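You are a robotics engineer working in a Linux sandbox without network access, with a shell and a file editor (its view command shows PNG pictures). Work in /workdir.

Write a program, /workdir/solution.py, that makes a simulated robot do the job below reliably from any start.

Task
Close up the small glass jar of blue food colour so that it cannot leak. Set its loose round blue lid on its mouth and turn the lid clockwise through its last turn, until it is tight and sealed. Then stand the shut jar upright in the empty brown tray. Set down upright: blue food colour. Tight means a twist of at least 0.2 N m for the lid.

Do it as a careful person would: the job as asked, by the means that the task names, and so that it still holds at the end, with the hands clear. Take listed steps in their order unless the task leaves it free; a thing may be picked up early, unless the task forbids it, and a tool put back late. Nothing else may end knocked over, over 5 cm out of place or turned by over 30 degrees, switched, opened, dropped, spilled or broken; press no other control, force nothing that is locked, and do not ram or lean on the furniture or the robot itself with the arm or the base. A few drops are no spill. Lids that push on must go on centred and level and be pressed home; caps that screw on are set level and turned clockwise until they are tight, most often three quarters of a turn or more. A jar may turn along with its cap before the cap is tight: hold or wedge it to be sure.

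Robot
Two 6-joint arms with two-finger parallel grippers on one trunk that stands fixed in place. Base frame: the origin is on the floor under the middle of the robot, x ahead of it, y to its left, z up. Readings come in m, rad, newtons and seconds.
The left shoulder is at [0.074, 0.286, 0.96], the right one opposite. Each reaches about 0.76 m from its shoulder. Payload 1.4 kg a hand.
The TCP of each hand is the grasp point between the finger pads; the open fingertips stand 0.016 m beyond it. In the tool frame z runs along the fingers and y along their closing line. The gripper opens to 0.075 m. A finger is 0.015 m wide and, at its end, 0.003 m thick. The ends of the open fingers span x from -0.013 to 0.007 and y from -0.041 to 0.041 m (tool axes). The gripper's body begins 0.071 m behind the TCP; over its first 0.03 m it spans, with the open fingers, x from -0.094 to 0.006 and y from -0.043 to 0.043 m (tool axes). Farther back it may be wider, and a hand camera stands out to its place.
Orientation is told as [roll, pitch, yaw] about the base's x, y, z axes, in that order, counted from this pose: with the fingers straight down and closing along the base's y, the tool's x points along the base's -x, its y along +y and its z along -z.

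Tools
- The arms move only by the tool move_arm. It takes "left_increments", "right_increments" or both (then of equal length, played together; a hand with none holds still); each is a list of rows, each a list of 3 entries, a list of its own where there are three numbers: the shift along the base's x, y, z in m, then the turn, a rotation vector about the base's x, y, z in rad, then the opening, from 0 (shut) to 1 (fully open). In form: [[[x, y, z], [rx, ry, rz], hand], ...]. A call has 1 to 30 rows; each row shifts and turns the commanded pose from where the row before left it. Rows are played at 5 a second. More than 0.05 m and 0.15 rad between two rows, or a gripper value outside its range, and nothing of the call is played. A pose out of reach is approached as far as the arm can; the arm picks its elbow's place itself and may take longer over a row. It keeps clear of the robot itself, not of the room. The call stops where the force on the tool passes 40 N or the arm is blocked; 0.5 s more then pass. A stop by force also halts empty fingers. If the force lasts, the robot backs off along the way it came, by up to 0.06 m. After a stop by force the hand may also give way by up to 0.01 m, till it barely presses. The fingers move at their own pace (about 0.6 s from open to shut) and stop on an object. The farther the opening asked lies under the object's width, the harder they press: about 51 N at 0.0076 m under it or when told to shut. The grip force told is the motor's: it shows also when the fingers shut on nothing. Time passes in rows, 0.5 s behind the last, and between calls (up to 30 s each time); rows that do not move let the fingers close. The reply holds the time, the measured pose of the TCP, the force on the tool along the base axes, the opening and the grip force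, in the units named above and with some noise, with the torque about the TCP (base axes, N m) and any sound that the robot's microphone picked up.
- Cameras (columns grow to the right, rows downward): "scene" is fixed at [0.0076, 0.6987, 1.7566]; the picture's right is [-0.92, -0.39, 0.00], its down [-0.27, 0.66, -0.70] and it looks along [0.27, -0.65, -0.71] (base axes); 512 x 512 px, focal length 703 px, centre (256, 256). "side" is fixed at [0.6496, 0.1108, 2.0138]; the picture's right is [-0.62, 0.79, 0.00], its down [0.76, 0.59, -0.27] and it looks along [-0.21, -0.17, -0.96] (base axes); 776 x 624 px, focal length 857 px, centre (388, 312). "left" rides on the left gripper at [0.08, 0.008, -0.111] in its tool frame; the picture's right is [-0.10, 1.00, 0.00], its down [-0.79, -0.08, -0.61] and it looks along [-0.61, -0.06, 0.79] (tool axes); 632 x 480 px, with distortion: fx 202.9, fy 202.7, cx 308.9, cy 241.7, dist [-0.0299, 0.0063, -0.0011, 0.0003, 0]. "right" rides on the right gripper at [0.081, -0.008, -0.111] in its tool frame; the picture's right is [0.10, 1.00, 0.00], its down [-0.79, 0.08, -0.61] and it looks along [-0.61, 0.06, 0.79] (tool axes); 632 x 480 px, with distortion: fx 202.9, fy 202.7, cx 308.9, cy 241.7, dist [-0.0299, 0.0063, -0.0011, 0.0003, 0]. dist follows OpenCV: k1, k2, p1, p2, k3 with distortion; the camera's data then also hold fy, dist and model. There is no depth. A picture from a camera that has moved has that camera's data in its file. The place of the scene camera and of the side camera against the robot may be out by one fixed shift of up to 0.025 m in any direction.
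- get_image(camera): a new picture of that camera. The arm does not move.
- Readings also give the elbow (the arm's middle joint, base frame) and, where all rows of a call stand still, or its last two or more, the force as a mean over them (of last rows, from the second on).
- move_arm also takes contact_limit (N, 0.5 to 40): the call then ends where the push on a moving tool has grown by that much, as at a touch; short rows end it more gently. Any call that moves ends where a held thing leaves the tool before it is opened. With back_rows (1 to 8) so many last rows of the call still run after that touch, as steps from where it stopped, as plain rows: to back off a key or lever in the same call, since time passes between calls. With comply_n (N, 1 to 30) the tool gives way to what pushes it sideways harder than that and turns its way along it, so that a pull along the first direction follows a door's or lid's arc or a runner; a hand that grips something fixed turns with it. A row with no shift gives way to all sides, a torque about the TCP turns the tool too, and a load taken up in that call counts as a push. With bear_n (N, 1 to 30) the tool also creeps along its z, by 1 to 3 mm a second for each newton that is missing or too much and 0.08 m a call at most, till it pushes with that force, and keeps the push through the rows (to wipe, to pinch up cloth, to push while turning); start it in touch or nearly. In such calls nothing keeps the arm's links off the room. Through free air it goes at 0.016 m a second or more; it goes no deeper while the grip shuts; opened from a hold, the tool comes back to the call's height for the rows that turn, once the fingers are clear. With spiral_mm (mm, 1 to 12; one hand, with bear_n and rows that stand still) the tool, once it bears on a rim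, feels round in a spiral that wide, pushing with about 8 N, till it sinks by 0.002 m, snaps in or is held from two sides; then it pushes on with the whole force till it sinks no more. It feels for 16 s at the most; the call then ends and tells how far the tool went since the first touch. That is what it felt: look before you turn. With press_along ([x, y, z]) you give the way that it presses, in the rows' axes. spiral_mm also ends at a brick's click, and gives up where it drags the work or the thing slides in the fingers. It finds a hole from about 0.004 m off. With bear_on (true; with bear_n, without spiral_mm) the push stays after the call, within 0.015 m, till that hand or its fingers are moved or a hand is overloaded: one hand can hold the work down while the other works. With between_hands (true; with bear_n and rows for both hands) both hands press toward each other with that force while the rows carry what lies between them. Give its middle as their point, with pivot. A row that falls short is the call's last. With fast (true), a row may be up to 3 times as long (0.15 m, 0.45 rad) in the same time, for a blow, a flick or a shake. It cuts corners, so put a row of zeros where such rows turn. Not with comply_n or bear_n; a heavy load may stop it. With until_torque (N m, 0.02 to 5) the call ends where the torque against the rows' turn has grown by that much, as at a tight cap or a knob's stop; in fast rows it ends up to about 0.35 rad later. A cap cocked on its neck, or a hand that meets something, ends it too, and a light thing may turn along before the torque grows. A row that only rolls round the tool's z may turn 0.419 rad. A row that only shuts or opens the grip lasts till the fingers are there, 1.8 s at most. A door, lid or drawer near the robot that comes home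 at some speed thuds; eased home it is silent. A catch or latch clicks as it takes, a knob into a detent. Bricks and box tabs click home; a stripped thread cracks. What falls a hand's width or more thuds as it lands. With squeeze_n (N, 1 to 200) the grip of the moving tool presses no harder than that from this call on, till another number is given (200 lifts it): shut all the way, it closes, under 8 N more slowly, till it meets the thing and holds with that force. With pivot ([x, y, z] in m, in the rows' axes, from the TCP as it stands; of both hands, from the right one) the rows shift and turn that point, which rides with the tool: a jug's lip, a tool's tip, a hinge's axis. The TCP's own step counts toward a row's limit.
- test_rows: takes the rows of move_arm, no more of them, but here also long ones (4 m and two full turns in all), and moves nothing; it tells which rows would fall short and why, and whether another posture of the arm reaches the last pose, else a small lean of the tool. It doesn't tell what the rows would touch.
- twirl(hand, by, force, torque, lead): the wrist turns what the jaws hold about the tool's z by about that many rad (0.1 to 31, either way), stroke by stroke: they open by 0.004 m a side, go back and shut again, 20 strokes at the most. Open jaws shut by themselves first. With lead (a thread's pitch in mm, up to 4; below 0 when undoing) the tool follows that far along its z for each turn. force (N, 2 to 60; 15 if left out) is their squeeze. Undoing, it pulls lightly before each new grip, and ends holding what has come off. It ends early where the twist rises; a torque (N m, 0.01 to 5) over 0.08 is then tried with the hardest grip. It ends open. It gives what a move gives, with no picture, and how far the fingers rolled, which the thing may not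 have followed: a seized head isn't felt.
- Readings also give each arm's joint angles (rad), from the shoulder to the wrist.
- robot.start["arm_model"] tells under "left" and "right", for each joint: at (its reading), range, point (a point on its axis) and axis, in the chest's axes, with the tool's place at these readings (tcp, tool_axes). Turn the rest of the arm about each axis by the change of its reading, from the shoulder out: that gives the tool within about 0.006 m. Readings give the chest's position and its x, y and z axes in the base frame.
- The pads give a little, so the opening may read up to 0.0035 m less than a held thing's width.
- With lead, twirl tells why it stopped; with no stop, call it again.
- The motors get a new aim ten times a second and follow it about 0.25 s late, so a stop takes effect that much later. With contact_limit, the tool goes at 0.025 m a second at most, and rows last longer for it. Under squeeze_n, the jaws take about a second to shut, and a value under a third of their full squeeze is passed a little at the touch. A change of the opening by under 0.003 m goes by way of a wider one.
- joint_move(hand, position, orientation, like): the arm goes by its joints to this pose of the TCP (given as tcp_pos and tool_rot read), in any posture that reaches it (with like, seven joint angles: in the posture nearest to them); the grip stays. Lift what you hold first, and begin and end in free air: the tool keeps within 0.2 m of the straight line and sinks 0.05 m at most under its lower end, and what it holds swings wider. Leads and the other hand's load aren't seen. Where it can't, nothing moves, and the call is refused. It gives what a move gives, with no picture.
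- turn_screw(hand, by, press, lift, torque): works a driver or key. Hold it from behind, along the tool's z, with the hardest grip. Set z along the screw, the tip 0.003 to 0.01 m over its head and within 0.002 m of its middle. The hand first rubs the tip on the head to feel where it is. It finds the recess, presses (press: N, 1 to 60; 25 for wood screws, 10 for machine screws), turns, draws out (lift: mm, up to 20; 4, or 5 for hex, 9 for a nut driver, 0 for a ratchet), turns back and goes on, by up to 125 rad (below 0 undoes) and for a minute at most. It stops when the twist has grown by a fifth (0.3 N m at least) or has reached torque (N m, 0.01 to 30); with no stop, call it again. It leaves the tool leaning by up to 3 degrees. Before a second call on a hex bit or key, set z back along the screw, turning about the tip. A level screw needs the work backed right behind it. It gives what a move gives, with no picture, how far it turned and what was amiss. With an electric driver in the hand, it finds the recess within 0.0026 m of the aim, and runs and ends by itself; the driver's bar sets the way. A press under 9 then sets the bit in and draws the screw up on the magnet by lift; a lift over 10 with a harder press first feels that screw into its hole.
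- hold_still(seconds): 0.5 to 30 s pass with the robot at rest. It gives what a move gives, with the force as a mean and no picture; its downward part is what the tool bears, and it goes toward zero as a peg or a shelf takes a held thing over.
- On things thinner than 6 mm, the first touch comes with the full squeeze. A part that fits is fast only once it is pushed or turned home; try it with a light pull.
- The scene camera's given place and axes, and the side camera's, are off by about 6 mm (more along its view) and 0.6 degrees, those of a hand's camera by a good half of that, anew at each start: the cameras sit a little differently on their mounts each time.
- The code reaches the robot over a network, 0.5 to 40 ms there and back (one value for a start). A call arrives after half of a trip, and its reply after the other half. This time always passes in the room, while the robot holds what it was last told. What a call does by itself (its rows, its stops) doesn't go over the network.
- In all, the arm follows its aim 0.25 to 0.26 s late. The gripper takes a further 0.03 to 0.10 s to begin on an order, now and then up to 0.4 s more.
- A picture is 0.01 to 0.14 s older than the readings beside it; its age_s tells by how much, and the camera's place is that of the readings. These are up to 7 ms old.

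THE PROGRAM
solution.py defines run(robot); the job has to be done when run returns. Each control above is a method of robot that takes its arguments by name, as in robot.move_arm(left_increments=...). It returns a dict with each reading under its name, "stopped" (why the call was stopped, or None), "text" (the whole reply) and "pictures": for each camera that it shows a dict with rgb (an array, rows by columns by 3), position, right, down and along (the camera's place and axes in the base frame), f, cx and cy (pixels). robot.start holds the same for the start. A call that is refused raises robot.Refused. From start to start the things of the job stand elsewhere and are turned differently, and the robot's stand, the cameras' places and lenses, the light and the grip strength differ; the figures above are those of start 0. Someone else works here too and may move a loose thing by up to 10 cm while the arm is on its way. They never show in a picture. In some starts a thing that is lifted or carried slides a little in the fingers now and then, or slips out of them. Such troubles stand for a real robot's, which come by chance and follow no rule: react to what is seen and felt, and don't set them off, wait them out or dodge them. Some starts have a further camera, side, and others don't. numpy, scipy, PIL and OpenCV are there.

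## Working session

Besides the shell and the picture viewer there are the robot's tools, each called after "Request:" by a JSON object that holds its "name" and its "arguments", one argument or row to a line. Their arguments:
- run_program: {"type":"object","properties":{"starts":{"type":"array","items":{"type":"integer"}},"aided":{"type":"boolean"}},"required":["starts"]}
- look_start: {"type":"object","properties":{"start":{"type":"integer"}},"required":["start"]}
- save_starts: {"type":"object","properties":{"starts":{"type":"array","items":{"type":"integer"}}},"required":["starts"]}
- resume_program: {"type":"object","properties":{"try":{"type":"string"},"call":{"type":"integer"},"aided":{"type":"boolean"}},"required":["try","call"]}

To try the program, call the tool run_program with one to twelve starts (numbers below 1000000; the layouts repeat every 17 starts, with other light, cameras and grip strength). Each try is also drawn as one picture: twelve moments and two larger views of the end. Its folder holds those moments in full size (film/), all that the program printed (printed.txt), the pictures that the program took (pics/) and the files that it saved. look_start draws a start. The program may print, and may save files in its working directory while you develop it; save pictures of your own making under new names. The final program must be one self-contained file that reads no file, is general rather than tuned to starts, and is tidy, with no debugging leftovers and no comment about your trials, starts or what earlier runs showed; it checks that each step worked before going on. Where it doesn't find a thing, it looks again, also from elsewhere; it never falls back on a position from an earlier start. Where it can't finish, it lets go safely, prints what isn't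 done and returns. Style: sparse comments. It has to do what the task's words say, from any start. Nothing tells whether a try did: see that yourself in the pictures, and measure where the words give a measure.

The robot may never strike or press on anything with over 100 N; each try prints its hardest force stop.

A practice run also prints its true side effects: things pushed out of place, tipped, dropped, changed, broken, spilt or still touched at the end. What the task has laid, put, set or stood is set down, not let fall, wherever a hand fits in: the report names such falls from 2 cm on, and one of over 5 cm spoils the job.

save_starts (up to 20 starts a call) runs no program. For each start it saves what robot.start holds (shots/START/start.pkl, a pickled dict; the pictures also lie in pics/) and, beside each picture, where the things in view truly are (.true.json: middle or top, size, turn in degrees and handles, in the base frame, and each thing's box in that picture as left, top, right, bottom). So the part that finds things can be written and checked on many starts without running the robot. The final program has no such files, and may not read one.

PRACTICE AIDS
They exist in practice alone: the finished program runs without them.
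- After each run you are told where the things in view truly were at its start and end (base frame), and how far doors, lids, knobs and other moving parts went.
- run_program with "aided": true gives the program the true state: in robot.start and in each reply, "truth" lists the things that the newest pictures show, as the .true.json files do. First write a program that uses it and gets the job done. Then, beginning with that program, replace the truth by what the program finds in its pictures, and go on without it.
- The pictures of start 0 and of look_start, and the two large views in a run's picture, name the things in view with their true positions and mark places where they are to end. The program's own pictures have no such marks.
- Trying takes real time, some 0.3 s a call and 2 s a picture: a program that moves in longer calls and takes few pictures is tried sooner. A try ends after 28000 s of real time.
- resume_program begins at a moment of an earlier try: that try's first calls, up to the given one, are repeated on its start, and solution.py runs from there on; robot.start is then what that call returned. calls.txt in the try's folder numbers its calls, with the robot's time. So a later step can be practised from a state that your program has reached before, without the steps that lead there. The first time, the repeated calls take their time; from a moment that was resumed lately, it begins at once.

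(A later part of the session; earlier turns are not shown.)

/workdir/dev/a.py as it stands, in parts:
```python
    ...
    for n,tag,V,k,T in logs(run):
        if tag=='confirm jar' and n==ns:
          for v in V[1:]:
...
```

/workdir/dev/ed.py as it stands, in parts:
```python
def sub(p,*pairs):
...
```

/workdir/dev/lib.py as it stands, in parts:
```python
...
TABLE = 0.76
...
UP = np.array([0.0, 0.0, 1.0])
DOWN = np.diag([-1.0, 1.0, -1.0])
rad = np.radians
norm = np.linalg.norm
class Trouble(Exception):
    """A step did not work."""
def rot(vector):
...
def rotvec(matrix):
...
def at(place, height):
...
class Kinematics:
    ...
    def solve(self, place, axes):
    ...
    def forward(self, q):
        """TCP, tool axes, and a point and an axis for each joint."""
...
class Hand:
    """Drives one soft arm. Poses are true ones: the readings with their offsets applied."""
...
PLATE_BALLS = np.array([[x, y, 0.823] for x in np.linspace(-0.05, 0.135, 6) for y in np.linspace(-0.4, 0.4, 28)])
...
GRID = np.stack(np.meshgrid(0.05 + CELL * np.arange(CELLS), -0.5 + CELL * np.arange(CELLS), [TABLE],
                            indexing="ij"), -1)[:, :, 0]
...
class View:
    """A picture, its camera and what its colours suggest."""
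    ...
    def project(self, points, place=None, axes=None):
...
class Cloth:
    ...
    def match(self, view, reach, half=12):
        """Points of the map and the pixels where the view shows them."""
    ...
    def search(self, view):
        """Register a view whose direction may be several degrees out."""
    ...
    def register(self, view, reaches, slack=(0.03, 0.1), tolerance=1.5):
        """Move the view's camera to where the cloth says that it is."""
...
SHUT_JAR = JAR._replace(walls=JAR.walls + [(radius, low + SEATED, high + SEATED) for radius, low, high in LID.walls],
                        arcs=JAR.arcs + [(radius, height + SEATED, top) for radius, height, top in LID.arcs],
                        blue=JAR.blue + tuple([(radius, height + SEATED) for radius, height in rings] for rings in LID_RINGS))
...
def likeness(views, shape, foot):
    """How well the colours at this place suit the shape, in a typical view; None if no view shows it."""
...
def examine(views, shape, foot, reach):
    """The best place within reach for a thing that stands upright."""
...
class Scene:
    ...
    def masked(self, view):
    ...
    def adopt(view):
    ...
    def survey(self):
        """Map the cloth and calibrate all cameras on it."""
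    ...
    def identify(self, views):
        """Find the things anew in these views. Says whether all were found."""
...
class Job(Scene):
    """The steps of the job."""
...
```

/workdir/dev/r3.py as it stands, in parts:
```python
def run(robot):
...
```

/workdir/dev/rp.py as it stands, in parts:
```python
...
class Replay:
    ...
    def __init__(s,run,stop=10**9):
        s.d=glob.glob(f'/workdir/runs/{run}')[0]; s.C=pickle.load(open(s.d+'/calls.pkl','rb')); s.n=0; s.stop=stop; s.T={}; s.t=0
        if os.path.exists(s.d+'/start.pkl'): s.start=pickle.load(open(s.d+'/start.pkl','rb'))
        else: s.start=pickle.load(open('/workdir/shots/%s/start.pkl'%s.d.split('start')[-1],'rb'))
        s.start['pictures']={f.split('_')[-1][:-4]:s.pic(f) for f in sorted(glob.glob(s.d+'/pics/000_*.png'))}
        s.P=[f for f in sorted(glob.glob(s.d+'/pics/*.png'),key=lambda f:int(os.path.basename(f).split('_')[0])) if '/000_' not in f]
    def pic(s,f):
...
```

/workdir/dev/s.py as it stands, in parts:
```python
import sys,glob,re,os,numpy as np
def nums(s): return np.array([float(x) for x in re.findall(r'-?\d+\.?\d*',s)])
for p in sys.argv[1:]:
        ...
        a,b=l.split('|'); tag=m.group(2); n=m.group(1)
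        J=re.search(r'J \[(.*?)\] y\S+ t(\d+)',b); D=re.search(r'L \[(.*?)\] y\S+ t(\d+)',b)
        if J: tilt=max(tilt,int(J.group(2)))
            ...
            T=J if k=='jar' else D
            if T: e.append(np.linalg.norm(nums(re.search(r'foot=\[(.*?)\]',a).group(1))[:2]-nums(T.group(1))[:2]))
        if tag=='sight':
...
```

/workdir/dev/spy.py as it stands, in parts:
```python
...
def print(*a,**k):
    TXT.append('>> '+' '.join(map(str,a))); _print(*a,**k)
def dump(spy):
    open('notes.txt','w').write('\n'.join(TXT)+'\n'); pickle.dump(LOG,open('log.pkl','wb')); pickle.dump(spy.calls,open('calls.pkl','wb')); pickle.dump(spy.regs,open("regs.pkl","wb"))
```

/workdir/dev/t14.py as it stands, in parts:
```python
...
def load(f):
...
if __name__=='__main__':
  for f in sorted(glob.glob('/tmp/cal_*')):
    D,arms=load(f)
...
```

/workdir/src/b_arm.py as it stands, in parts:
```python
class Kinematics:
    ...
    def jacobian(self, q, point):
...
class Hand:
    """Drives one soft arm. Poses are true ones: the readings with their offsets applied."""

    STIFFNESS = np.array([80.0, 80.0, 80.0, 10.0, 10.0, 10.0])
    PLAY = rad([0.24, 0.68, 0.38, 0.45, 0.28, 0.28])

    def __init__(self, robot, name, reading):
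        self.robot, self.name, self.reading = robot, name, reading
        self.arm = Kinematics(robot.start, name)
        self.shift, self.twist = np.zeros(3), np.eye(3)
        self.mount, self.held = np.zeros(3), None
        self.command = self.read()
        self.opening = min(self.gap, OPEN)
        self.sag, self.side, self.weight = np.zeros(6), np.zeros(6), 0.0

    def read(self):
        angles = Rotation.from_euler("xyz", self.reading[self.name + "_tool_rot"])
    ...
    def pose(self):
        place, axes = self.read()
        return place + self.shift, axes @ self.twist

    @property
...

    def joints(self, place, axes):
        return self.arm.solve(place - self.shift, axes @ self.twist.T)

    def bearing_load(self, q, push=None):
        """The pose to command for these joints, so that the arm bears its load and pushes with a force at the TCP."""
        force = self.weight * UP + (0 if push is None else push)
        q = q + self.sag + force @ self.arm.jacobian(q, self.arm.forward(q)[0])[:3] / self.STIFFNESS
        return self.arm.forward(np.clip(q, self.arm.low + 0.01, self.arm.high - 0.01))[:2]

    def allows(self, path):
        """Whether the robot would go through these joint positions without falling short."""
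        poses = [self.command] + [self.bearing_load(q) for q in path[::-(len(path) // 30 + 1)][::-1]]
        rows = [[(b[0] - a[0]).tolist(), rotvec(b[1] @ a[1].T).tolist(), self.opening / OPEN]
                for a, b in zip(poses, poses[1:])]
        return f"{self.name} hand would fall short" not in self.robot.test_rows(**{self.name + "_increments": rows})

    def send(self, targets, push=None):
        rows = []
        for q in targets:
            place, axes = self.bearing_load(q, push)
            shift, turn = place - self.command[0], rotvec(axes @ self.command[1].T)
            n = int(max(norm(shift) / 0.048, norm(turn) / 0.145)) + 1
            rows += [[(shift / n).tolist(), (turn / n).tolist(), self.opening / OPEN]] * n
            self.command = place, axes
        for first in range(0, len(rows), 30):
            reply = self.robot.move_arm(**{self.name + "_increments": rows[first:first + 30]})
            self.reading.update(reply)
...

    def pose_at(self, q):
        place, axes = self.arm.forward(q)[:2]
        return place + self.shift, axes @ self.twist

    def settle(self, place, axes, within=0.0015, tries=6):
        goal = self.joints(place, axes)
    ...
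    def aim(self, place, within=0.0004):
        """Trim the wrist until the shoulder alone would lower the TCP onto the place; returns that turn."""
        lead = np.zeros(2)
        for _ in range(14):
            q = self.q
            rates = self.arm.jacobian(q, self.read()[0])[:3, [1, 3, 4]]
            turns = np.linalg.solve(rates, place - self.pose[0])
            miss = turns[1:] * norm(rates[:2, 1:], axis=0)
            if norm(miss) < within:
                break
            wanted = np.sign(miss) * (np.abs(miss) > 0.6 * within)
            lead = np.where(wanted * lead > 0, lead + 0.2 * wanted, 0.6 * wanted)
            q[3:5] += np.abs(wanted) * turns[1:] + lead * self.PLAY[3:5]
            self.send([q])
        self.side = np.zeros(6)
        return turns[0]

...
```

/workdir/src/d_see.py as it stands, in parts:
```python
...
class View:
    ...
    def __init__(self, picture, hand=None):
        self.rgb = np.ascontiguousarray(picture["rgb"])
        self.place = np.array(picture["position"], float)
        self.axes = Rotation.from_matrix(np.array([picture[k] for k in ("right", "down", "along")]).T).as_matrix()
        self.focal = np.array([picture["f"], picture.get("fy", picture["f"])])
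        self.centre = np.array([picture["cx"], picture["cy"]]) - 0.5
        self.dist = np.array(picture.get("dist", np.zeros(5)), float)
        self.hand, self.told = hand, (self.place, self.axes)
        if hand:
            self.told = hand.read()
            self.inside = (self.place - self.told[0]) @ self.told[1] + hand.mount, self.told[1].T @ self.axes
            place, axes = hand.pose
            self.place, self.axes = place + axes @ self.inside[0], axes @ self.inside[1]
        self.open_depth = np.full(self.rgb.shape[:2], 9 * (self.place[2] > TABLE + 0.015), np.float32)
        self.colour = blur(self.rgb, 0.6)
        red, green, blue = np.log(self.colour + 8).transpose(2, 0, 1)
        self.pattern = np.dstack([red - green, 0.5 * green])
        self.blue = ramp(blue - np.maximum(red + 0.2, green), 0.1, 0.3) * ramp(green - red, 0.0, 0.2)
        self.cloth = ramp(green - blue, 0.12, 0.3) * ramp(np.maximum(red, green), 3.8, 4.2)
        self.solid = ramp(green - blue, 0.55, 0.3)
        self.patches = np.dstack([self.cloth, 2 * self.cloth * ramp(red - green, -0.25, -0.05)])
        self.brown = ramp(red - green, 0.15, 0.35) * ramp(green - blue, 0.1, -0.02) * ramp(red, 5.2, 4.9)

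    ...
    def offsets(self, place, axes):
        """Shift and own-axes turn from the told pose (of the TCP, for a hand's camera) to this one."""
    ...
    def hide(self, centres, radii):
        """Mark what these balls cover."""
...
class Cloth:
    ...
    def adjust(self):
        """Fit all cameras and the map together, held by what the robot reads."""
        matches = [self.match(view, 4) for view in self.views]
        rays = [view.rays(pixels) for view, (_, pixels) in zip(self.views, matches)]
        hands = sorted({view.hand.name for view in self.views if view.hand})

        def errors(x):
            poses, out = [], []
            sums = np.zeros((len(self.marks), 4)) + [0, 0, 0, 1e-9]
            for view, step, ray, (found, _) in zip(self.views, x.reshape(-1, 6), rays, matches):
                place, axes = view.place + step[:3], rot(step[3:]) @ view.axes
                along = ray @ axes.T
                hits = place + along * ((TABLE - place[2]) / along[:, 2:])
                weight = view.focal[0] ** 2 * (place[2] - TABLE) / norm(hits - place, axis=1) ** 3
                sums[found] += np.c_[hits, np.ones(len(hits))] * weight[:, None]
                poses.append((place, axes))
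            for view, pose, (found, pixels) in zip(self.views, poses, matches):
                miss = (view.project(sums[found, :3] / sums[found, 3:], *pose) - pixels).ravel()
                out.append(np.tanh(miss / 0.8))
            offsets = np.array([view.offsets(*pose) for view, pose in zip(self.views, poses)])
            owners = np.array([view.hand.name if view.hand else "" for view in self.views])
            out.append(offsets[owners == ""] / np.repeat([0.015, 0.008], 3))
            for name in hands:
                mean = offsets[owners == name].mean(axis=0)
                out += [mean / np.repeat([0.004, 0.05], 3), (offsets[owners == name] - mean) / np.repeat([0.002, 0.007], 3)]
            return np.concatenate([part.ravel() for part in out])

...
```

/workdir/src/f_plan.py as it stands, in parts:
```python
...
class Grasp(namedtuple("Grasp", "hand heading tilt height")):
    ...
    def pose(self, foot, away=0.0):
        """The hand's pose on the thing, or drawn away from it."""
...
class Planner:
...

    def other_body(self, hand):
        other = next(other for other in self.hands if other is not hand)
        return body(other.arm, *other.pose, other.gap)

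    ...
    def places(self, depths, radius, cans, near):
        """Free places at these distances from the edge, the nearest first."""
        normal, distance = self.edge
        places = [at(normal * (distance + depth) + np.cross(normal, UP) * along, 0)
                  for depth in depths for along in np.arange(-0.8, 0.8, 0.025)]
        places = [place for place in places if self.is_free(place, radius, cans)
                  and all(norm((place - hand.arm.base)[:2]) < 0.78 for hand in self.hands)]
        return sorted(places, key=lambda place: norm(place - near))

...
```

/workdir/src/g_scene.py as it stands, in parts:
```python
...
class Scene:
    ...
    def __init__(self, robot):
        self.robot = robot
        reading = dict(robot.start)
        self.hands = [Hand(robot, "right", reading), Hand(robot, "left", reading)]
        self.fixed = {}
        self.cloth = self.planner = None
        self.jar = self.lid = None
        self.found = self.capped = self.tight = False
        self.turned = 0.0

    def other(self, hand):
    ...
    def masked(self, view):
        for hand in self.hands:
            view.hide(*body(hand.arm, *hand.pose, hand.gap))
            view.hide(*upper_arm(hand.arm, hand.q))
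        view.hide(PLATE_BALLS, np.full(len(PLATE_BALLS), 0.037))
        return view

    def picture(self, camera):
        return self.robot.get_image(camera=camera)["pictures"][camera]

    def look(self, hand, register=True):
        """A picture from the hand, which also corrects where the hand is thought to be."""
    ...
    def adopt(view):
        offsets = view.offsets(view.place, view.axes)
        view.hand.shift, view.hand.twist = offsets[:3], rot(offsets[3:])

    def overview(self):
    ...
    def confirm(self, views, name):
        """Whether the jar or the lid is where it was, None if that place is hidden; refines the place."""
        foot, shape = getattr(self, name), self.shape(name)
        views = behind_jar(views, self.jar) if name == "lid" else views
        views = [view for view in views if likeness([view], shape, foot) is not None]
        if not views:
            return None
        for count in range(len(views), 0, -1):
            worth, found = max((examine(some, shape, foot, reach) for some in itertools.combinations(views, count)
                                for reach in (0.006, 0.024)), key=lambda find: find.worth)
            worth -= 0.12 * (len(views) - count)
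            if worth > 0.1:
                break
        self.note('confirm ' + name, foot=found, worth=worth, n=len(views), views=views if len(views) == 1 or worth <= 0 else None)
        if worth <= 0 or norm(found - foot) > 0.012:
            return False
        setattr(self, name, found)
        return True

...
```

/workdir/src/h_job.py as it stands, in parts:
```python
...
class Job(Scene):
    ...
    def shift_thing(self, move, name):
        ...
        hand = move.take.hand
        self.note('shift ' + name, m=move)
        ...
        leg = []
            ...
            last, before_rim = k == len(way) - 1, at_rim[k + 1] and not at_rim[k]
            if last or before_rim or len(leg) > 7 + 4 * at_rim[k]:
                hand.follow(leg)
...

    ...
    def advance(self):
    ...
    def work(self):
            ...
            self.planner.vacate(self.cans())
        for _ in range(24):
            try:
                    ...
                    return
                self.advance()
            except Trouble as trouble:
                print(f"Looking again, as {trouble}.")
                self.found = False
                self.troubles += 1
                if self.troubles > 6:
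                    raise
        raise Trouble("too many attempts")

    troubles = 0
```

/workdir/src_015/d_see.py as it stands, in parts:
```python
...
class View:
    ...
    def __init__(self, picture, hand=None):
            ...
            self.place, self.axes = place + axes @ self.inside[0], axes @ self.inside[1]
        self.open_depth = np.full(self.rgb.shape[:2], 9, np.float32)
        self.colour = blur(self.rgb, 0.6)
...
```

```bash
cd /workdir; cat > dev/t15.py <<'E'
from t14 import *
import re
rows=[]
for f in sorted(glob.glob('/tmp/cal_*')):
    D,arms=load(f); run=f[9:-4]
    S=pickle.load(open('/workdir/shots/%s/start.pkl'%run.split('start')[-1],'rb'))
    l=[l for l in open(f'/workdir/runs/{run}/notes.txt') if 'confirm jar' in l][0]
    nums=lambda s:np.array([float(x) for x in re.findall(r'-?\d+\.?\d*',s)])
    me=nums(re.search(r'foot=\[(.*?)\]',l).group(1))-nums(re.search(r'J \[(.*?)\]',l).group(1)); me[2]=0
    for hand in arms:
        E=[d for d in D if d['hand']==hand and len(d['P'])>=12 and d['e']<0.8]; arm=arms[hand]
        def res(x):
            out=[]
            for d in E:
                p,R=arm.forward(d['q']+x[:6])[:2]; p=p+x[9:12]; R=R@rot(x[6:9])
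                out.append(np.r_[(d['pa']-p)*1e3,np.degrees(rotvec(R.T@d['Ra']))])
            return np.array(out)
        x=least_squares(lambda x:np.r_[(res(x)/np.repeat([1.5,0.3],3)).ravel(),x[:6]/[.007,.007,.007,.05,.05,.05],x[6:9]/0.008,x[9:12]/0.03],np.zeros(12),loss='soft_l1',x_scale=0.01).x
        h=Hand(type('R',(),dict(start=S)),hand,S); q0=h.q; q1=arm.solve(arm.base+[0.35,0,0.97],DOWN)
        pr=[x[9:12]*1e3-me+1e3*(arm.forward(q+x[:6])[0]-arm.forward(q)[0]) for q in(q0,q1)]
        rows.append(np.r_[pr[0],pr[1],np.degrees(x[:9])])
        print(run,hand[0],np.degrees(q0).round(),'dq',np.degrees(x[:6]),'maperr',me,'left over',*pr)
print(np.std(rows,axis=0).round(2)); print(np.mean(rows,axis=0).round(2))
E
OMP_NUM_THREADS=1 python3 dev/t15.py
```

```text
021_start1 r [ 43. -75.  76.  -1.   0.  43.] dq [-0.5  0.3 -0.1  0.9 -1.9  1.5] maperr [-4.  0.  0.] left over [ 2.5 -3.4 -0.3] [ 3.5 -0.9 -1.2]
021_start1 l [-28. -79.  81.  -2.  -0. -28.] dq [-0.1 -0.3  2.6 -1.  -0.2  1. ] maperr [-4.  0.  0.] left over [3.1 8.9 0.5] [3.3 5.2 1.1]
021_start3 r [ 15. -78.  80.  -2.  -0.  15.] dq [ 0.1  0.2  0.2 -0.1 -0.4  1.2] maperr [2. 1. 0.] left over [-0.5 -1.3  0.1] [-0.  -1.1 -0.2]
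021_start3 l [-32. -73.  73.  -0.  -0. -32.] dq [ 0.6  0.1  0.1 -1.1  0.1  2.1] maperr [2. 1. 0.] left over [-3.  -2.3 -0.2] [-4.1  0.9 -0.4]
021_start4 r [  8. -88.  82.   6.  -0.   8.] dq [-0.   0.1  0.   0.7  0.7 -2.2] maperr [-1. -3.  0.] left over [-0.2  0.1 -0.2] [-0.6  0.4 -0.3]
021_start4 l [-47. -68.  66.   1.  -0. -47.] dq [-0.3  0.2 -0.   0.3 -1.7  0.8] maperr [-1. -3.  0.] left over [ 2.7  4.8 -1.7] [-0.1  4.9 -0.8]
021_start5 r [ 44. -74.  66.   7.   0.  44.] dq [-0.3  0.6  0.1  1.2 -1.1  4.1] maperr [3. 1. 0.] left over [-1.1 -6.1  0.8] [-1.7 -2.7  0.3]
021_start5 l [-18. -74.  75.  -1.  -0. -18.] dq [ 0.2  0.3 -0.   1.   0.3  0.3] maperr [3. 1. 0.] left over [-1.6  4.2  2.8] [-1.9  3.3  2.6]
022_start10 r [-35. -85.  76.   9.   1. -35.] dq [-0.8  0.6 -0.2 -3.1  0.6 -1.9] maperr [ 0. -6.  0.] left over [-10.4  -6.6   2.6] [-4.5 -0.9  0.8]
022_start10 l [-40. -82.  73.   8.  -0. -40.] dq [-0.5  0.3 -0.2  6.9 -1.9  0. ] maperr [ 0. -6.  0.] left over [ 7.4 20.8 -2.9] [-1.   3.  -0.7]
022_start11 r [ 31. -75.  76.  -1.  -0.  30.] dq [ 0.4 -0.   0.1  4.6 -1.3  4.2] maperr [1. 2. 0.] left over [  0.6 -10.8   0.6] [0.9 0.4 0.9]
022_start11 l [-44. -74.  75.  -1.   1. -43.] dq [ 0.1  0.1  0.  -0.1 -1.5 -2.8] maperr [1. 2. 0.] left over [ 2.7  1.9 -0.3] [-0.6  3.4  0.4]
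022_start12 r [  6. -90.  87.   3.   0.   6.] dq [-0.  -0.  -0.1  1.8 -0.8  0.7] maperr [ 4. -1.  0.] left over [-2.3 -0.8  1.3] [-2.1 -0.1  1.3]
022_start12 l [-46. -70.  69.   1.  -0. -46.] dq [ 0.7  0.4 -0.  -0.3  0.9  0.2] maperr [ 4. -1.  0.] left over [-3.2  3.1  0.5] [-4.2  4.9 -0.1]
022_start2 r [ 29. -77.  72.   4.  -0.  29.] dq [ 0.4 -0.   0.4  2.1  1.5 -4.8] maperr [-2.  3.  0.] left over [ 2.4 -8.5 -1.2] [ 0.  -3.3 -0.3]
022_start2 l [-31. -76.  76.  -1.  -0. -30.] dq [ 0.4 -0.   0.  -0.4  0.5  1. ] maperr [-2.  3.  0.] left over [-1.8 -0.8  0.1] [-2.1  0.6 -0.1]
022_start6 r [ 10. -75.  76.  -1.  -0.  10.] dq [-0.1  0.  -0.3 -0.   0.8  0.2] maperr [ 0. -2.  0.] left over [-1.9  0.1 -0. ] [-2.6 -0.3  0.1]
022_start6 l [-43. -75.  69.   5.   1. -43.] dq [-0.3  0.   0.   2.6 -0.6 -1.7] maperr [ 0. -2.  0.] left over [ 3.7  8.8 -0.9] [ 0.9  1.1 -0. ]
022_start7 r [ 13. -81.  82.  -3.  -1.  13.] dq [ 0.4  0.1  0.1  5.6 -0.3  3.3] maperr [3. 3. 0.] left over [ -1.6 -10.5  -0.3] [-1.5 -4.4  0. ]
022_start7 l [-32. -72.  72.   0.  -0. -32.] dq [ 0.7  0.4 -0.1 -0.3 -0.4  1.7] maperr [3. 3. 0.] left over [-2.7  1.4  0.2] [-5.5  3.7  0.1]
022_start8 r [ 30. -76.  77.  -0.  -0.  30.] dq [-0.2  0.1  0.3 -3.4  0.8  2. ] maperr [ 0. -3.  0.] left over [-1.9  7.3 -1.1] [-1.6  0.2 -1.1]
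022_start8 l [-28. -80.  71.   9.   0. -28.] dq [ 0.4  0.1  0.1 -0.6  0.9  0.5] maperr [ 0. -3.  0.] left over [ 0.8 -0.4 -1.6] [ 1.3  1.2 -2.2]
022_start9 r [ 27. -82.  78.   3.  -0.  27.] dq [ 0.4  0.   0.4 -0.5  2.2 -2.1] maperr [ 1. -1.  0.] left over [ 0.2 -0.1 -0.8] [-1.5 -0.2 -0. ]
022_start9 l [-28. -79.  72.   8.  -0. -28.] dq [ 0.2  0.2 -0.  -0.3 -0.4  1. ] maperr [ 1. -1.  0.] left over [-0.8 -0.3 -0.6] [-1.8  1.  -0.7]
[3.3 6.8 1.2 2.2 2.5 0.9 0.4 0.2 0.6 2.3 1.1 2.1 0.4 0.3 0.1]
[-0.3  0.4 -0.1 -1.1  0.8 -0.   0.1  0.1  0.1  0.7 -0.1  0.4  0.1 -0.1  0. ]
```

```bash
cd /workdir; cat > dev/t16.py <<'E'
from rp import *
import cv2
ims=[]
for run,n0 in(('022_start7',148),('022_start12',134),('022_start9',0),('022_start2',0)):
    R=Replay(run); k=0
    for n,nm,r,T in R.C:
        if nm=='get_image':
            f=R.P.pop(0); p=json.load(open(f[:-3]+'json'))
            if p['position'][2]<0.78 and not k: ims.append(cv2.imread(f)); k=1; print(run,n,p['position'])
cv2.imwrite('/workdir/v/s.png',np.vstack([np.hstack(ims[:2]),np.hstack(ims[2:4])]))
E
python3 dev/t16.py
```

```text
022_start7 149 [0.4146, -0.2788, 0.7481]
022_start12 136 [0.3998, -0.2783, 0.7382]
022_start9 125 [0.4087, -0.29, 0.7274]
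022_start2 164 [0.4727, -0.2008, 0.7275]
```

View /workdir/v/s.png

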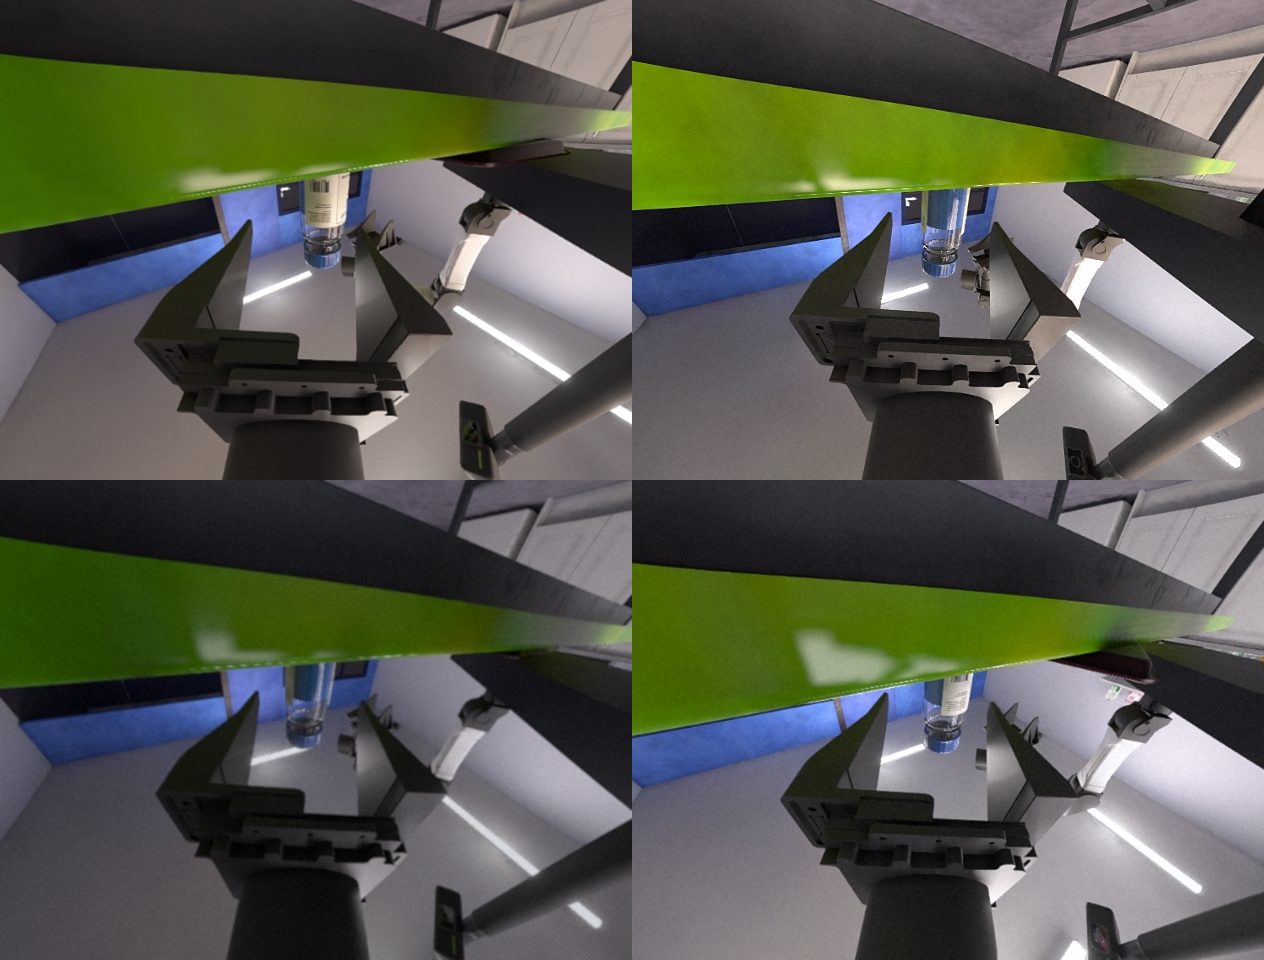

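```bash
cd /workdir; cp -r src src_022; cat dev/ed.py; cat dev/mock.py; cat > dev/e.py <<'E'
from ed import *
sub('b_arm.py','''    PLAY = rad([0.24, 0.68, 0.38, 0.45, 0.28, 0.28])
''','''    PLAY = rad([0.24, 0.68, 0.38, 0.45, 0.28, 0.28])
    # Usual size of the joints' zero errors, of a further shift and twist, and of what changes from look to look.
    SPREAD = np.r_[rad([0.4, 0.4, 0.4, 2.5, 1.5, 2.5]), np.repeat([0.004, rad(0.4)], 3)]
    SCATTER = np.repeat([0.0015, rad(0.3)], 3)
''','''        self.shift, self.twist = np.zeros(3), np.eye(3)
        self.mount''','''        self.zero, self.shift, self.twist = np.zeros(6), np.zeros(3), np.eye(3)
        self.sightings = []
        self.mount''','''        place, axes = self.read()
        return place + self.shift, axes @ self.twist
''','''        return self.pose_at(self.q)
''','''    def joints(self, place, axes):
        return self.arm.solve(place - self.shift, axes @ self.twist.T)
''','''    def joints(self, place, axes):
        return self.arm.solve(place - self.shift, axes @ self.twist.T) - self.zero

    def pose_at(self, q):
        place, axes = self.arm.forward(q + self.zero)[:2]
        return place + self.shift, axes @ self.twist

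    def error_model(self, poses):
        """How each source of error moves the TCP at these read poses, in units of spread and scatter."""
        home = self.arm.base + [0.35, 0, 0.97]
        at_home = self.arm.jacobian(self.arm.solve(home, DOWN), home)
        rows = []
        for place, axes in poses:
            rates = self.arm.jacobian(self.arm.solve(place, axes), place)
            rows.append(np.c_[np.vstack([rates[:3] - at_home[:3], axes.T @ rates[3:]]), np.eye(6)])
        return np.vstack(np.array(rows) * self.SPREAD / self.SCATTER[:, None])

    def calibrate(self, told, offsets):
        """Learn the joints' zero errors from all sightings, and what is left from this one."""
        self.sightings.append((told, offsets / self.SCATTER))
        poses, seen = zip(*self.sightings)
        model = self.error_model(poses)
        self.zero = (np.linalg.solve(model.T @ model + np.eye(12), model.T @ np.ravel(seen)) * self.SPREAD)[:6]
        place, axes = self.arm.forward(self.arm.solve(*told) + self.zero)[:2]
        self.shift, self.twist = told[0] + offsets[:3] - place, axes.T @ told[1] @ rot(offsets[3:])
''','''    def pose_at(self, q):
        place, axes = self.arm.forward(q)[:2]
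        return place + self.shift, axes @ self.twist

''','','''            rates = self.arm.jacobian(q, self.read()[0])[:3, [1, 3, 4]]''','''            rates = self.arm.jacobian(q + self.zero, self.pose[0] - self.shift)[:3, [1, 3, 4]]''',
'Poses are true ones: the readings with their offsets applied.','Poses are true ones: the readings with their errors taken out.')
sub('d_see.py','''        hands = sorted({view.hand.name for view in self.views if view.hand})
''','''        owners = np.array([view.hand for view in self.views])
        priors = []
        for hand in dict.fromkeys(view.hand for view in self.views if view.hand):
            model = hand.error_model([view.told for view in self.views if view.hand is hand])
            priors.append((hand, np.linalg.inv(np.linalg.cholesky(model @ model.T + np.eye(len(model))))))
''','''            owners = np.array([view.hand.name if view.hand else "" for view in self.views])
            out.append(offsets[owners == ""] / np.repeat([0.015, 0.008], 3))
            for name in hands:
                mean = offsets[owners == name].mean(axis=0)
                out += [mean / np.repeat([0.004, 0.05], 3), (offsets[owners == name] - mean) / np.repeat([0.002, 0.007], 3)]
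''','''            out.append(offsets[~owners.astype(bool)] / np.repeat([0.015, 0.008], 3))
            out += [whiten @ (offsets[owners == hand] / hand.SCATTER).ravel() for hand, whiten in priors]
''','''9 * (self.place[2] > TABLE + 0.015), np.float32)''','''9, np.float32)''')
sub('g_scene.py','''        view.hide(PLATE_BALLS, np.full(len(PLATE_BALLS), 0.037))
''','''        view.hide(PLATE_BALLS, np.full(len(PLATE_BALLS), 0.037))
        if self.planner and view.place[2] < TABLE + 0.005:
            edge = np.array([self.planner.by_edge(0, along) for along in np.arange(-0.8, 0.8, 0.005)])
            view.hide(edge - 0.012 * UP, np.full(len(edge), 0.012))
''','''        offsets = view.offsets(view.place, view.axes)
        view.hand.shift, view.hand.twist = offsets[:3], rot(offsets[3:])
''','''        view.hand.calibrate(view.told, view.offsets(view.place, view.axes))
''','''        if worth <= 0 or norm(found - foot) > 0.012:''','''        if worth <= -0.05 * min(self.setbacks, 3) or norm(found - foot) > 0.012:''',
'''        self.turned = 0.0
''','''        self.turned, self.setbacks = 0.0, 0
''',"views=views if len(views) == 1 or worth <= 0 else None","views=views if len(views) == 1 or worth <= 0.15 else None")
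sub('f_plan.py','''        normal, distance = self.edge
        places = [at(normal * (distance + depth) + np.cross(normal, UP) * along, 0)
                  for depth in depths for along in np.arange(-0.8, 0.8, 0.025)]
''','''        places = [self.by_edge(depth, along) for depth in depths for along in np.arange(-0.8, 0.8, 0.025)]
''','''    def other_body(self, hand):''','''    def by_edge(self, depth, along):
        normal, distance = self.edge
        return at(normal * (distance + depth) + np.cross(normal, UP) * along, 0)

    def other_body(self, hand):''')
sub('h_job.py','''            if last or before_rim or len(leg) > 7 + 4 * at_rim[k]:''','''            if last or before_rim or at_rim[k] or len(leg) > 5:''',
'''                self.advance()
''','''                self.advance()
                self.setbacks = 0
''','''                self.found = False
                self.troubles += 1
                if self.troubles > 6:
                    raise
        raise Trouble("too many attempts")

    troubles = 0
''','''                self.found, self.setbacks = False, self.setbacks + 1
                if self.setbacks > 6:
                    raise
        raise Trouble("too many attempts")
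''','for _ in range(24):','for _ in range(40):')
s=open('/workdir/dev/spy.py').read()
s=s.replace("def dump(spy):\n","def dump(spy):\n    pickle.dump({k:v for k,v in spy.start.items() if k!='pictures'},open('start.pkl','wb'))\n")
open('/workdir/dev/spy.py','w').write(s)
E
python3 dev/e.py; sh dev/mk.sh dev/r3.py; grep -n "pose_at" src/b_arm.py
```

```text
def sub(p,*pairs):
    p='/workdir/src/'+p; s=open(p).read()
    for a,b in zip(pairs[::2],pairs[1::2]):
        assert s.count(a)==1,(s.count(a),a); s=s.replace(a,b)
    open(p,'w').write(s)
def between(p,a,b,new):
    p='/workdir/src/'+p; s=open(p).read(); i=s.index(a); j=s.index(b,i+1) if b else len(s)
    open(p,'w').write(s[:i]+new+s[j:])
from data import *
from lib import *
import lib,time,traceback,re,os
START=load(0)['start']
class Mock:
    class Refused(Exception): pass
    def __init__(s,jar,lid):
        s.start=dict(START); s.r={k:v for k,v in START.items()}; s.n=0; s.jar,s.lid=jar.copy(),lid.copy(); s.held={}; s.turn=0; s.on=False
        s.pose={h:(np.array(s.r[h+'_tcp_pos']),Rotation.from_euler('xyz',s.r[h+'_tool_rot']).as_matrix()@DOWN) for h in('left','right')}
    def reply(s): s.n+=1; return {**s.r,'stopped':None,'text':''}
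    def hold_still(s,seconds): return s.reply()
    def test_rows(s,**k): return {}
    def move_arm(s,squeeze_n=None,**k):
        (key,rows),=k.items(); h=key.split('_')[0]; p,R=s.pose[h]; assert len(rows)<=30
        for d,w,o in rows:
            assert norm(d)<=.05 and norm(w)<=.15 and 0<=o<=1
            p,R=p+d,rot(w)@R
            if s.held.get(h,[0])[0]=='lid' and s.on: s.turn-=w[2]
        s.pose[h]=p,R; gap=o*OPEN
        if h in s.held:
            name,off=s.held[h]; foot=p+R@off
            if len(s.held)==1:
                floor=TABLE+(SEATED if name=='lid' and norm((foot-s.jar)[:2])<.003 else 0)
                if foot[2]<floor: p=p+(floor-foot[2])*UP; foot[2]=floor
                if name=='jar' and s.on: s.lid=foot+SEATED*UP
                setattr(s,name,foot)
            if gap>WIDTHS[name]:
                del s.held[h]
                if name=='lid' and norm((s.lid-s.jar)[:2])<.003: s.on=True; s.lid=s.jar+SEATED*UP
        elif gap<0.03:
            c=p+R@PAD
            for name,hh in(('lid',LID_H),('jar',.075)):
                f=getattr(s,name)
                if norm((c-f)[:2])<.01 and 0<c[2]-f[2]<hh: s.held[h]=name,(f-p)@R; break
        if h in s.held: gap=WIDTHS[s.held[h][0]]-.001
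        s.r[h+'_tcp_pos']=p; s.r[h+'_tool_rot']=Rotation.from_matrix(R@DOWN).as_euler('xyz'); s.r[h+'_finger_gap']=gap
        s.r['left_ft_torque']=s.r['right_ft_torque']=[0,0,0]
        s.r[h+'_ft_torque']=[0,0,2*(0.1 if s.turn<rad(270) else .9)*(s.held.get(h,[0])[0]=='lid')]
        return s.reply()
class J(Job):
    def survey(s):
        for h in s.hands: h.PLAY=np.zeros(6); h.STIFFNESS=np.full(6,1e9); h.follow(h.route([s.park_pose(h)]))
        s.planner=Planner(s.hands,s.edge,s.bare.copy()); return []
    def look(s,h,register=True): return None
    def overview(s): return []
    def identify(s,V):
        s.planner.tray=s.tray; s.jar=s.planner.ground(s.robot.jar); s.lid=None if s.robot.on or any(h.held for h in s.hands) else s.robot.lid.copy(); return True
    def confirm(s,V,name): setattr(s,name,s.planner.ground(getattr(s.robot,name))); return True
    def check_tray(s,V): pass
    def sight(s,h,V): pass
    def lid_on_jar(s,V): return Find(.5,s.robot.lid)
    def note(s,tag,**k):
        if tag.split()[0] in('shift','seating','capping','aside'): s.log.append(tag+' '+' '.join(fmt(v) for v in k.values()))
def fmt(v):
    if isinstance(v,Grasp): return '%s%+.0f/%.0f'%(v.hand.name[0],np.degrees(v.heading),np.degrees(v.tilt))
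    if isinstance(v,(Move,Capping)): return '('+' '.join(fmt(x) for x in v)+')'
    if isinstance(v,np.ndarray): return str((v[:2]*1e3).round().astype(int))
    return '%.2f'%v if v is not None else '-'
N=level(rad(45.)); A=np.cross(N,UP)
def layouts():
    if os.path.exists('/tmp/layouts.pkl'): return pickle.load(open('/tmp/layouts.pkl','rb'))
    out={}
    for i,f in enumerate(FILES):
        s=int(re.search(r'start(\d+)',f).group(1))%17
        if s in out: continue
        d=load(i); T=truth(d); V=[View(p) for c,p in d['start']['pictures'].items() if c in('side','scene')]+[View(l[1]) for l in d['log'] if l[0] in('side','scene')]
        V=V[len(V)//2:]; C=Cloth(V)
        out[s]=(at(T['jar']['centre'],0),at(T['lid']['centre'],0),(at(T['tray']['centre'],0),rad(T['tray']['yaw'])),np.array(T['lid']['centre'])@N-.112,C.bare)
    pickle.dump(out,open('/tmp/layouts.pkl','wb')); return out
def trial(jar,lid,tray,u,bare,vacate=()):
    m=Mock(jar,lid); j=J(m); j.edge=N,u; j.bare=bare.copy(); j.tray=tray; j.log=[]; t=time.time()
    for p in vacate: j.bare[norm(GRID-p,axis=-1)<.055]=1
    lib.print=lambda x:j.log.append('!'+x[18:])
    try: j.work(); res='ok'
    except Trouble as e: res='FAIL %s'%e
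    except Exception: res='CRASH '+traceback.format_exc()[-500:]
    return res,'%.0fs'%(time.time()-t),j.log
if __name__=='__main__':
    L=layouts()
    if sys.argv[1]=='base':
        for s in sorted(L): r=trial(*L[s]); print(s,*r[:2],' '.join(r[2]),flush=True)
    else:
        for seed in range(int(sys.argv[1]),int(sys.argv[2])):
            g=np.random.default_rng(seed); s=seed%17; jar,lid,tray,u,bare=L[s]; P=Planner([],(N,u),bare)
            for _ in range(200):
                k=g.integers(3); d=level(g.uniform(0,6.3))*g.uniform(.04,.1)
                a,b,c=jar+d*(k==0),lid+d*(k==1),(tray[0]+d*(k==2),tray[1]+(k==2)*g.uniform(-.4,.4)); P.tray=c
                if min(P.inland(a),P.inland(b))>.025 and norm(a-b)>.05 and min(P.off_tray(a),P.off_tray(b))>.03 and P.inland(c[0])>.08: break
            r=trial(a,b,c,u,bare,(jar,lid)); print(seed,s,'JLT'[k],fmt(a),fmt(b),fmt(c[0]),*r[:2],' '.join(r[2]),flush=True)
98:        return self.pose_at(self.q)
116:    def pose_at(self, q):
```

```bash
cd /workdir; cat > dev/t17.py <<'E'
from rp import *
from lib import *
np.set_printoptions(suppress=True,precision=1,linewidth=200)
for run in sys.argv[1:]:
    R=Replay(run); j=Job(R); V=j.survey(); j.identify(V); D=[]
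    T=R.T; me=(j.jar-T['jar']['centre'])*[1,1,0]
    print(run,'maperr',me*1e3,'lid',T['lid'] and (j.lid-T['lid']['centre'])[:2]*1e3,[np.degrees(h.zero) for h in j.hands])
    H={h.name:h for h in j.hands}; rd=j.hands[0].reading; none=0
    for n,nm,r,T in R.C[R.n:]:
        if nm=='get_image':
            f=R.P.pop(0); c=f.split('_')[-1][:-4]
            if c in H:
                h=H[c]; v=j.masked(View(R.pic(f),h)); p0,R0=h.pose
                if j.cloth.register(v, (8, 4), (0.0015, 0.006)) or j.cloth.search(v):
                    j.adopt(v); p,R1=h.pose; f,px=j.cloth.match(v,4); e=np.median(norm(v.project(GRID[tuple(j.cloth.marks[f].T)])-px,axis=1))
                    D.append([norm(p-p0)*1e3,np.degrees(norm(rotvec(R1@R0.T))),e])
                    if D[-1][0]>4: print('   ',n,c,len(f),np.round(D[-1],2),(p-p0)*1e3,np.degrees(h.q).round())
                elif v.place[2]<TABLE:
                    j.capped=True; j.jar=at(np.array(T['jar']['centre'])+me,0); b=j.jar.copy()
                    fd=examine([v],SHUT_JAR,j.jar,0.024)
                    print('    low',n,'like',likeness([v],SHUT_JAR,j.jar),'worth %.2f'%fd.worth,(fd.foot-b)@h.pose[1]*1e3,'absent',[round(examine([v],SHUT_JAR,j.jar+d*h.pose[1][:,1],0.012).worth,2) for d in(-.06,.06)])
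                else: none+=1
        elif nm!='test_rows': rd.update(r)
    print('    n',len(D),'unreg',none,'median',np.median(D,0).round(2),'max',np.max(D,0).round(2),[np.degrees(h.zero) for h in j.hands],flush=True)
E
export OMP_NUM_THREADS=1; python3 dev/t17.py 022_start7 022_start2 022_start6 022_start8 021_start1 021_start3 > /tmp/a.txt 2>&1 & OMP_NUM_THREADS=1 python3 dev/t17.py 022_start9 022_start10 022_start11 022_start12 021_start4 021_start5 > /tmp/b.txt 2>&1; wait; cat /tmp/a.txt /tmp/b.txt
```

```text
022_start7 maperr [ 1.7 -1.5 -0. ] lid [ 1.  -1.8] [array([-0.2,  0.2,  0.1,  5.6, -0.5,  3.6]), array([ 0.2,  0.2, -0. , -0.2, -0.4,  1.4])]
    low 149 like None worth -0.40 [-0.2  0.7  2.8] absent [-0.4, -0.4]
    low 171 like None worth -0.40 [-0.5 -2.1  2.9] absent [-0.4, np.float64(-0.02)]
    low 243 like None worth -0.40 [-0.2  0.4  2.4] absent [-0.4, -0.4]
    low 264 like None worth -0.40 [-0.2 -0.7  1. ] absent [-0.4, -0.4]
    n 37 unreg 0 median [0.8 0.1 0.4] max [2.6 0.7 0.9] [array([-0.1,  0.4,  0.2,  5.4, -0.3,  3.3]), array([ 0.3,  0.5, -0.1, -0. , -0.1,  1.8])]
022_start2 maperr [-0.4  1.6 -0. ] lid [-0.5  1.1] [array([ 0. ,  0.1,  0. ,  2.1,  1.6, -4.6]), array([ 0.2,  0. , -0. , -0.3,  0.7,  1.1])]
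    low 164 like None worth -0.40 [-0.  -0.5  0.4] absent [-0.4, -0.4]
    low 273 like None worth -0.40 [-0.3 -1.   2.5] absent [-0.4, -0.4]
    n 25 unreg 0 median [1.4 0.2 0.3] max [3.6 0.9 0.7] [array([ 0.2,  0.1,  0.4,  2.1,  1.5, -4.8]), array([ 0.3,  0.1,  0. , -0.5,  0.6,  1.1])]
022_start6 maperr [ 1.1 -0.1 -0. ] lid [-0.  -0.2] [array([-0. ,  0.1, -0. , -0.4,  0.9,  0.1]), array([-0. ,  0.2,  0. ,  2.6, -0.8, -1.6])]
    low 134 like 0.954278826713562 worth 0.28 [ 0.2  1.  -1.6] absent [-0.4, np.float64(-0.12)]
    low 235 like 0.9489532709121704 worth 0.24 [-0.2  0.7  1.6] absent [-0.4, np.float64(-0.2)]
    343 right 27 [4.1 0.4 0.2] [ 0.7 -0.4  4. ] [ -5. -88.  82.  -1.  -6. -39.]
    n 30 unreg 0 median [0.9 0.2 0.2] max [4.1 0.7 0.6] [array([ 0.1,  0. , -0.2, -0. ,  0.9,  0.2]), array([-0. ,  0.2,  0.1,  2.6, -0.7, -1.6])]
022_start8 maperr [ 1.4 -0.5 -0. ] lid [ 1.6 -1.1] [array([-0.1,  0. , -0.1, -3.1,  1.2,  2.1]), array([ 0.3, -0.1, -0. , -0.6,  0.5,  0.3])]
    low 135 like 1.0 worth 0.35 [ 0.1  0.1 -1.4] absent [np.float64(-0.09), np.float64(-0.14)]
    low 251 like 1.0 worth 0.18 [-0.4 -1.2  3.7] absent [np.float64(-0.03), np.float64(-0.16)]
    n 26 unreg 0 median [1.  0.2 0.4] max [3.  0.8 1.1] [array([ 0.2,  0.1,  0.2, -3.3,  0.8,  2.2]), array([ 0.4,  0.1,  0.1, -0.6,  0.7,  0.4])]
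021_start1 maperr [-0.9  1.1 -0. ] lid [-0.2  1.4] [array([-0.2,  0.1,  0. ,  0.9, -1.8,  1.6]), array([0.3, 0. , 0. , 1.2, 0.1, 0.9])]
    low 187 like 1.0 worth 0.22 [ 0.  -1.9 -0.2] absent [-0.4, -0.4]
    low 291 like 1.0 worth 0.18 [-0.8 -1.6  4.2] absent [-0.4, -0.4]
    n 29 unreg 0 median [0.9 0.2 0.4] max [2.5 0.8 1. ] [array([-0.3,  0.4,  0. ,  1. , -2.1,  1.4]), array([0.5, 0.1, 0.2, 1. , 0.2, 1.2])]
021_start3 maperr [ 2.4 -0.2 -0. ] lid [ 1.7 -0.9] [array([-0.1,  0.2, -0. ,  0.1, -0.2,  1.2]), array([ 0.2,  0.1, -0. , -1.1, -0.4,  1.8])]
    low 153 like 0.8416588306427002 worth 0.23 [ 0.3 -1.1 -2.5] absent [-0.4, -0.4]
    low 262 like 0.9680476188659668 worth 0.29 [-0.1 -0.9  1.3] absent [np.float64(-0.15), np.float64(-0.26)]
    n 26 unreg 0 median [1.3 0.2 0.3] max [3.  0.8 0.9] [array([ 0.1,  0.3,  0.1,  0.1, -0.3,  1.2]), array([ 0.4,  0.2,  0. , -1.2, -0.2,  2. ])]
022_start9 maperr [ 2.7 -0.5 -0. ] lid [ 2.3 -0.8] [array([ 0.1,  0.1, -0. , -0.3,  2.3, -2.3]), array([ 0.1,  0.1, -0. , -0.5, -0.9,  0.8])]
    low 125 like 1.0 worth 0.30 [ 0.3  0.6 -3.5] absent [-0.4, np.float64(-0.11)]
    low 230 like 1.0 worth 0.29 [-0.  -0.2 -0. ] absent [-0.4, np.float64(-0.08)]
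    n 22 unreg 3 median [1.4 0.2 0.3] max [3.3 0.9 1. ] [array([ 0.4,  0.1,  0.3, -0.4,  2.3, -2. ]), array([ 0.1,  0.2,  0. , -0.5, -0.7,  1. ])]
022_start10 maperr [ 2.2  0.3 -0. ] lid [1.6 0.1] [array([-0. ,  0.1, -0.1, -2.9,  0.8, -1.7]), array([-0.1,  0.4,  0.1,  6.6, -1.7, -0.4])]
    low 121 like 1.0 worth 0.33 [ 0.3 -0.  -2.7] absent [np.float64(0.17), -0.4]
    low 232 like 0.9702346324920654 worth 0.36 [-0.2  0.6  1.3] absent [np.float64(-0.12), -0.4]
    304 left 28 [4.8 0.6 0.3] [0.6 0.1 4.8] [  5. -95.  84.  -1.  10.  40.]
    n 23 unreg 0 median [0.9 0.2 0.3] max [4.8 0.6 0.7] [array([-0. ,  0.4, -0. , -3. ,  0.6, -1.9]), array([ 0. ,  0.6, -0. ,  6.8, -1.7, -0.1])]
022_start11 maperr [ 2.4  0.1 -0. ] lid [2.7 0.3] [array([-0.2,  0.2,  0.1,  4.1, -1.2,  4. ]), array([ 0.2,  0. , -0. ,  0. , -1.3, -2.6])]
    low 133 like None worth -0.40 [ 0.1 -1.5 -0.9] absent [-0.4, -0.4]
    low 250 like 0.9824283123016357 worth -0.40 [-0.5 -1.   2.5] absent [-0.4, -0.4]
    290 right 7 [5.1 2.2 0.2] [-0.3  5.   0.7] [ 66. -58.  91. -86.   3.  -2.]
    n 24 unreg 0 median [1.6 0.2 0.2] max [5.1 2.4 0.6] [array([ 0.1,  0.2,  0.1,  4.6, -1.5,  4. ]), array([ 0.2,  0.2,  0. , -0.1, -1.3, -2.6])]
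022_start12 maperr [ 3.1 -1.  -0. ] lid [2.7 0. ] [array([-0.2,  0.2,  0. ,  1.4, -0.6,  0.5]), array([ 0.4,  0. ,  0. ,  0.3,  1.1, -0.1])]
    low 136 like 1.0 worth 0.31 [ 0.4  0.5 -2.2] absent [-0.4, -0.4]
    low 246 like 1.0 worth 0.28 [ 0.1  0.4 -0.3] absent [-0.4, -0.25]
    356 right 6 [13.3  1.3  0.4] [-11.9  -0.4   5.9] [ 63. -60.  87. -79.   1.   0.]
    362 right 28 [9.3 2.  0.2] [ 9.1  1.6 -1.2] [ -4. -86.  76.   2.  -7. -38.]
    n 30 unreg 1 median [1.2 0.3 0.3] max [13.3  2.   0.8] [array([ 0.1,  0.2, -0.2,  1.9, -0.9,  0.9]), array([0.5, 0.3, 0. , 0.1, 1.1, 0.1])]
021_start4 maperr [ 0.4 -2.3 -0. ] lid [ 1.7 -2.6] [array([ 0. ,  0.1, -0. ,  0.8,  1.1, -2.1]), array([-0.1,  0.1,  0. ,  0.4, -1.8,  0.8])]
    low 134 like 0.787545919418335 worth 0.26 [ 0.1 -1.4 -0.7] absent [-0.4, np.float64(-0.16)]
    low 251 like 1.0 worth 0.30 [-0.2 -1.7  1.5] absent [-0.4, np.float64(-0.1)]
    low 257 like 1.0 worth 0.36 [-0.2 -1.7  1.7] absent [-0.4, np.float64(-0.06)]
    n 31 unreg 0 median [1.1 0.2 0.3] max [2.7 0.6 0.6] [array([ 0. ,  0.1,  0. ,  0.7,  0.6, -2.1]), array([-0.2,  0.3, -0.1,  0.5, -1.8,  0.9])]
021_start5 maperr [ 2.3 -0.6 -0. ] lid [ 1.9 -1.4] [array([-0.3,  0. ,  0. ,  1.6, -0.8,  4.2]), array([0.2, 0.1, 0. , 1.3, 0.4, 0.3])]
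    low 138 like 1.0 worth 0.30 [ 0.5 -1.  -2.9] absent [-0.4, -0.4]
    low 238 like 0.9776211977005005 worth 0.26 [-0.1 -1.5  0.6] absent [-0.4, -0.4]
    n 24 unreg 0 median [1.3 0.2 0.3] max [3.5 0.5 0.8] [array([-0.2,  0.5,  0.3,  1.3, -1.1,  4.1]), array([ 0.2,  0.1, -0.1,  1.4,  0.4,  0.3])]
```

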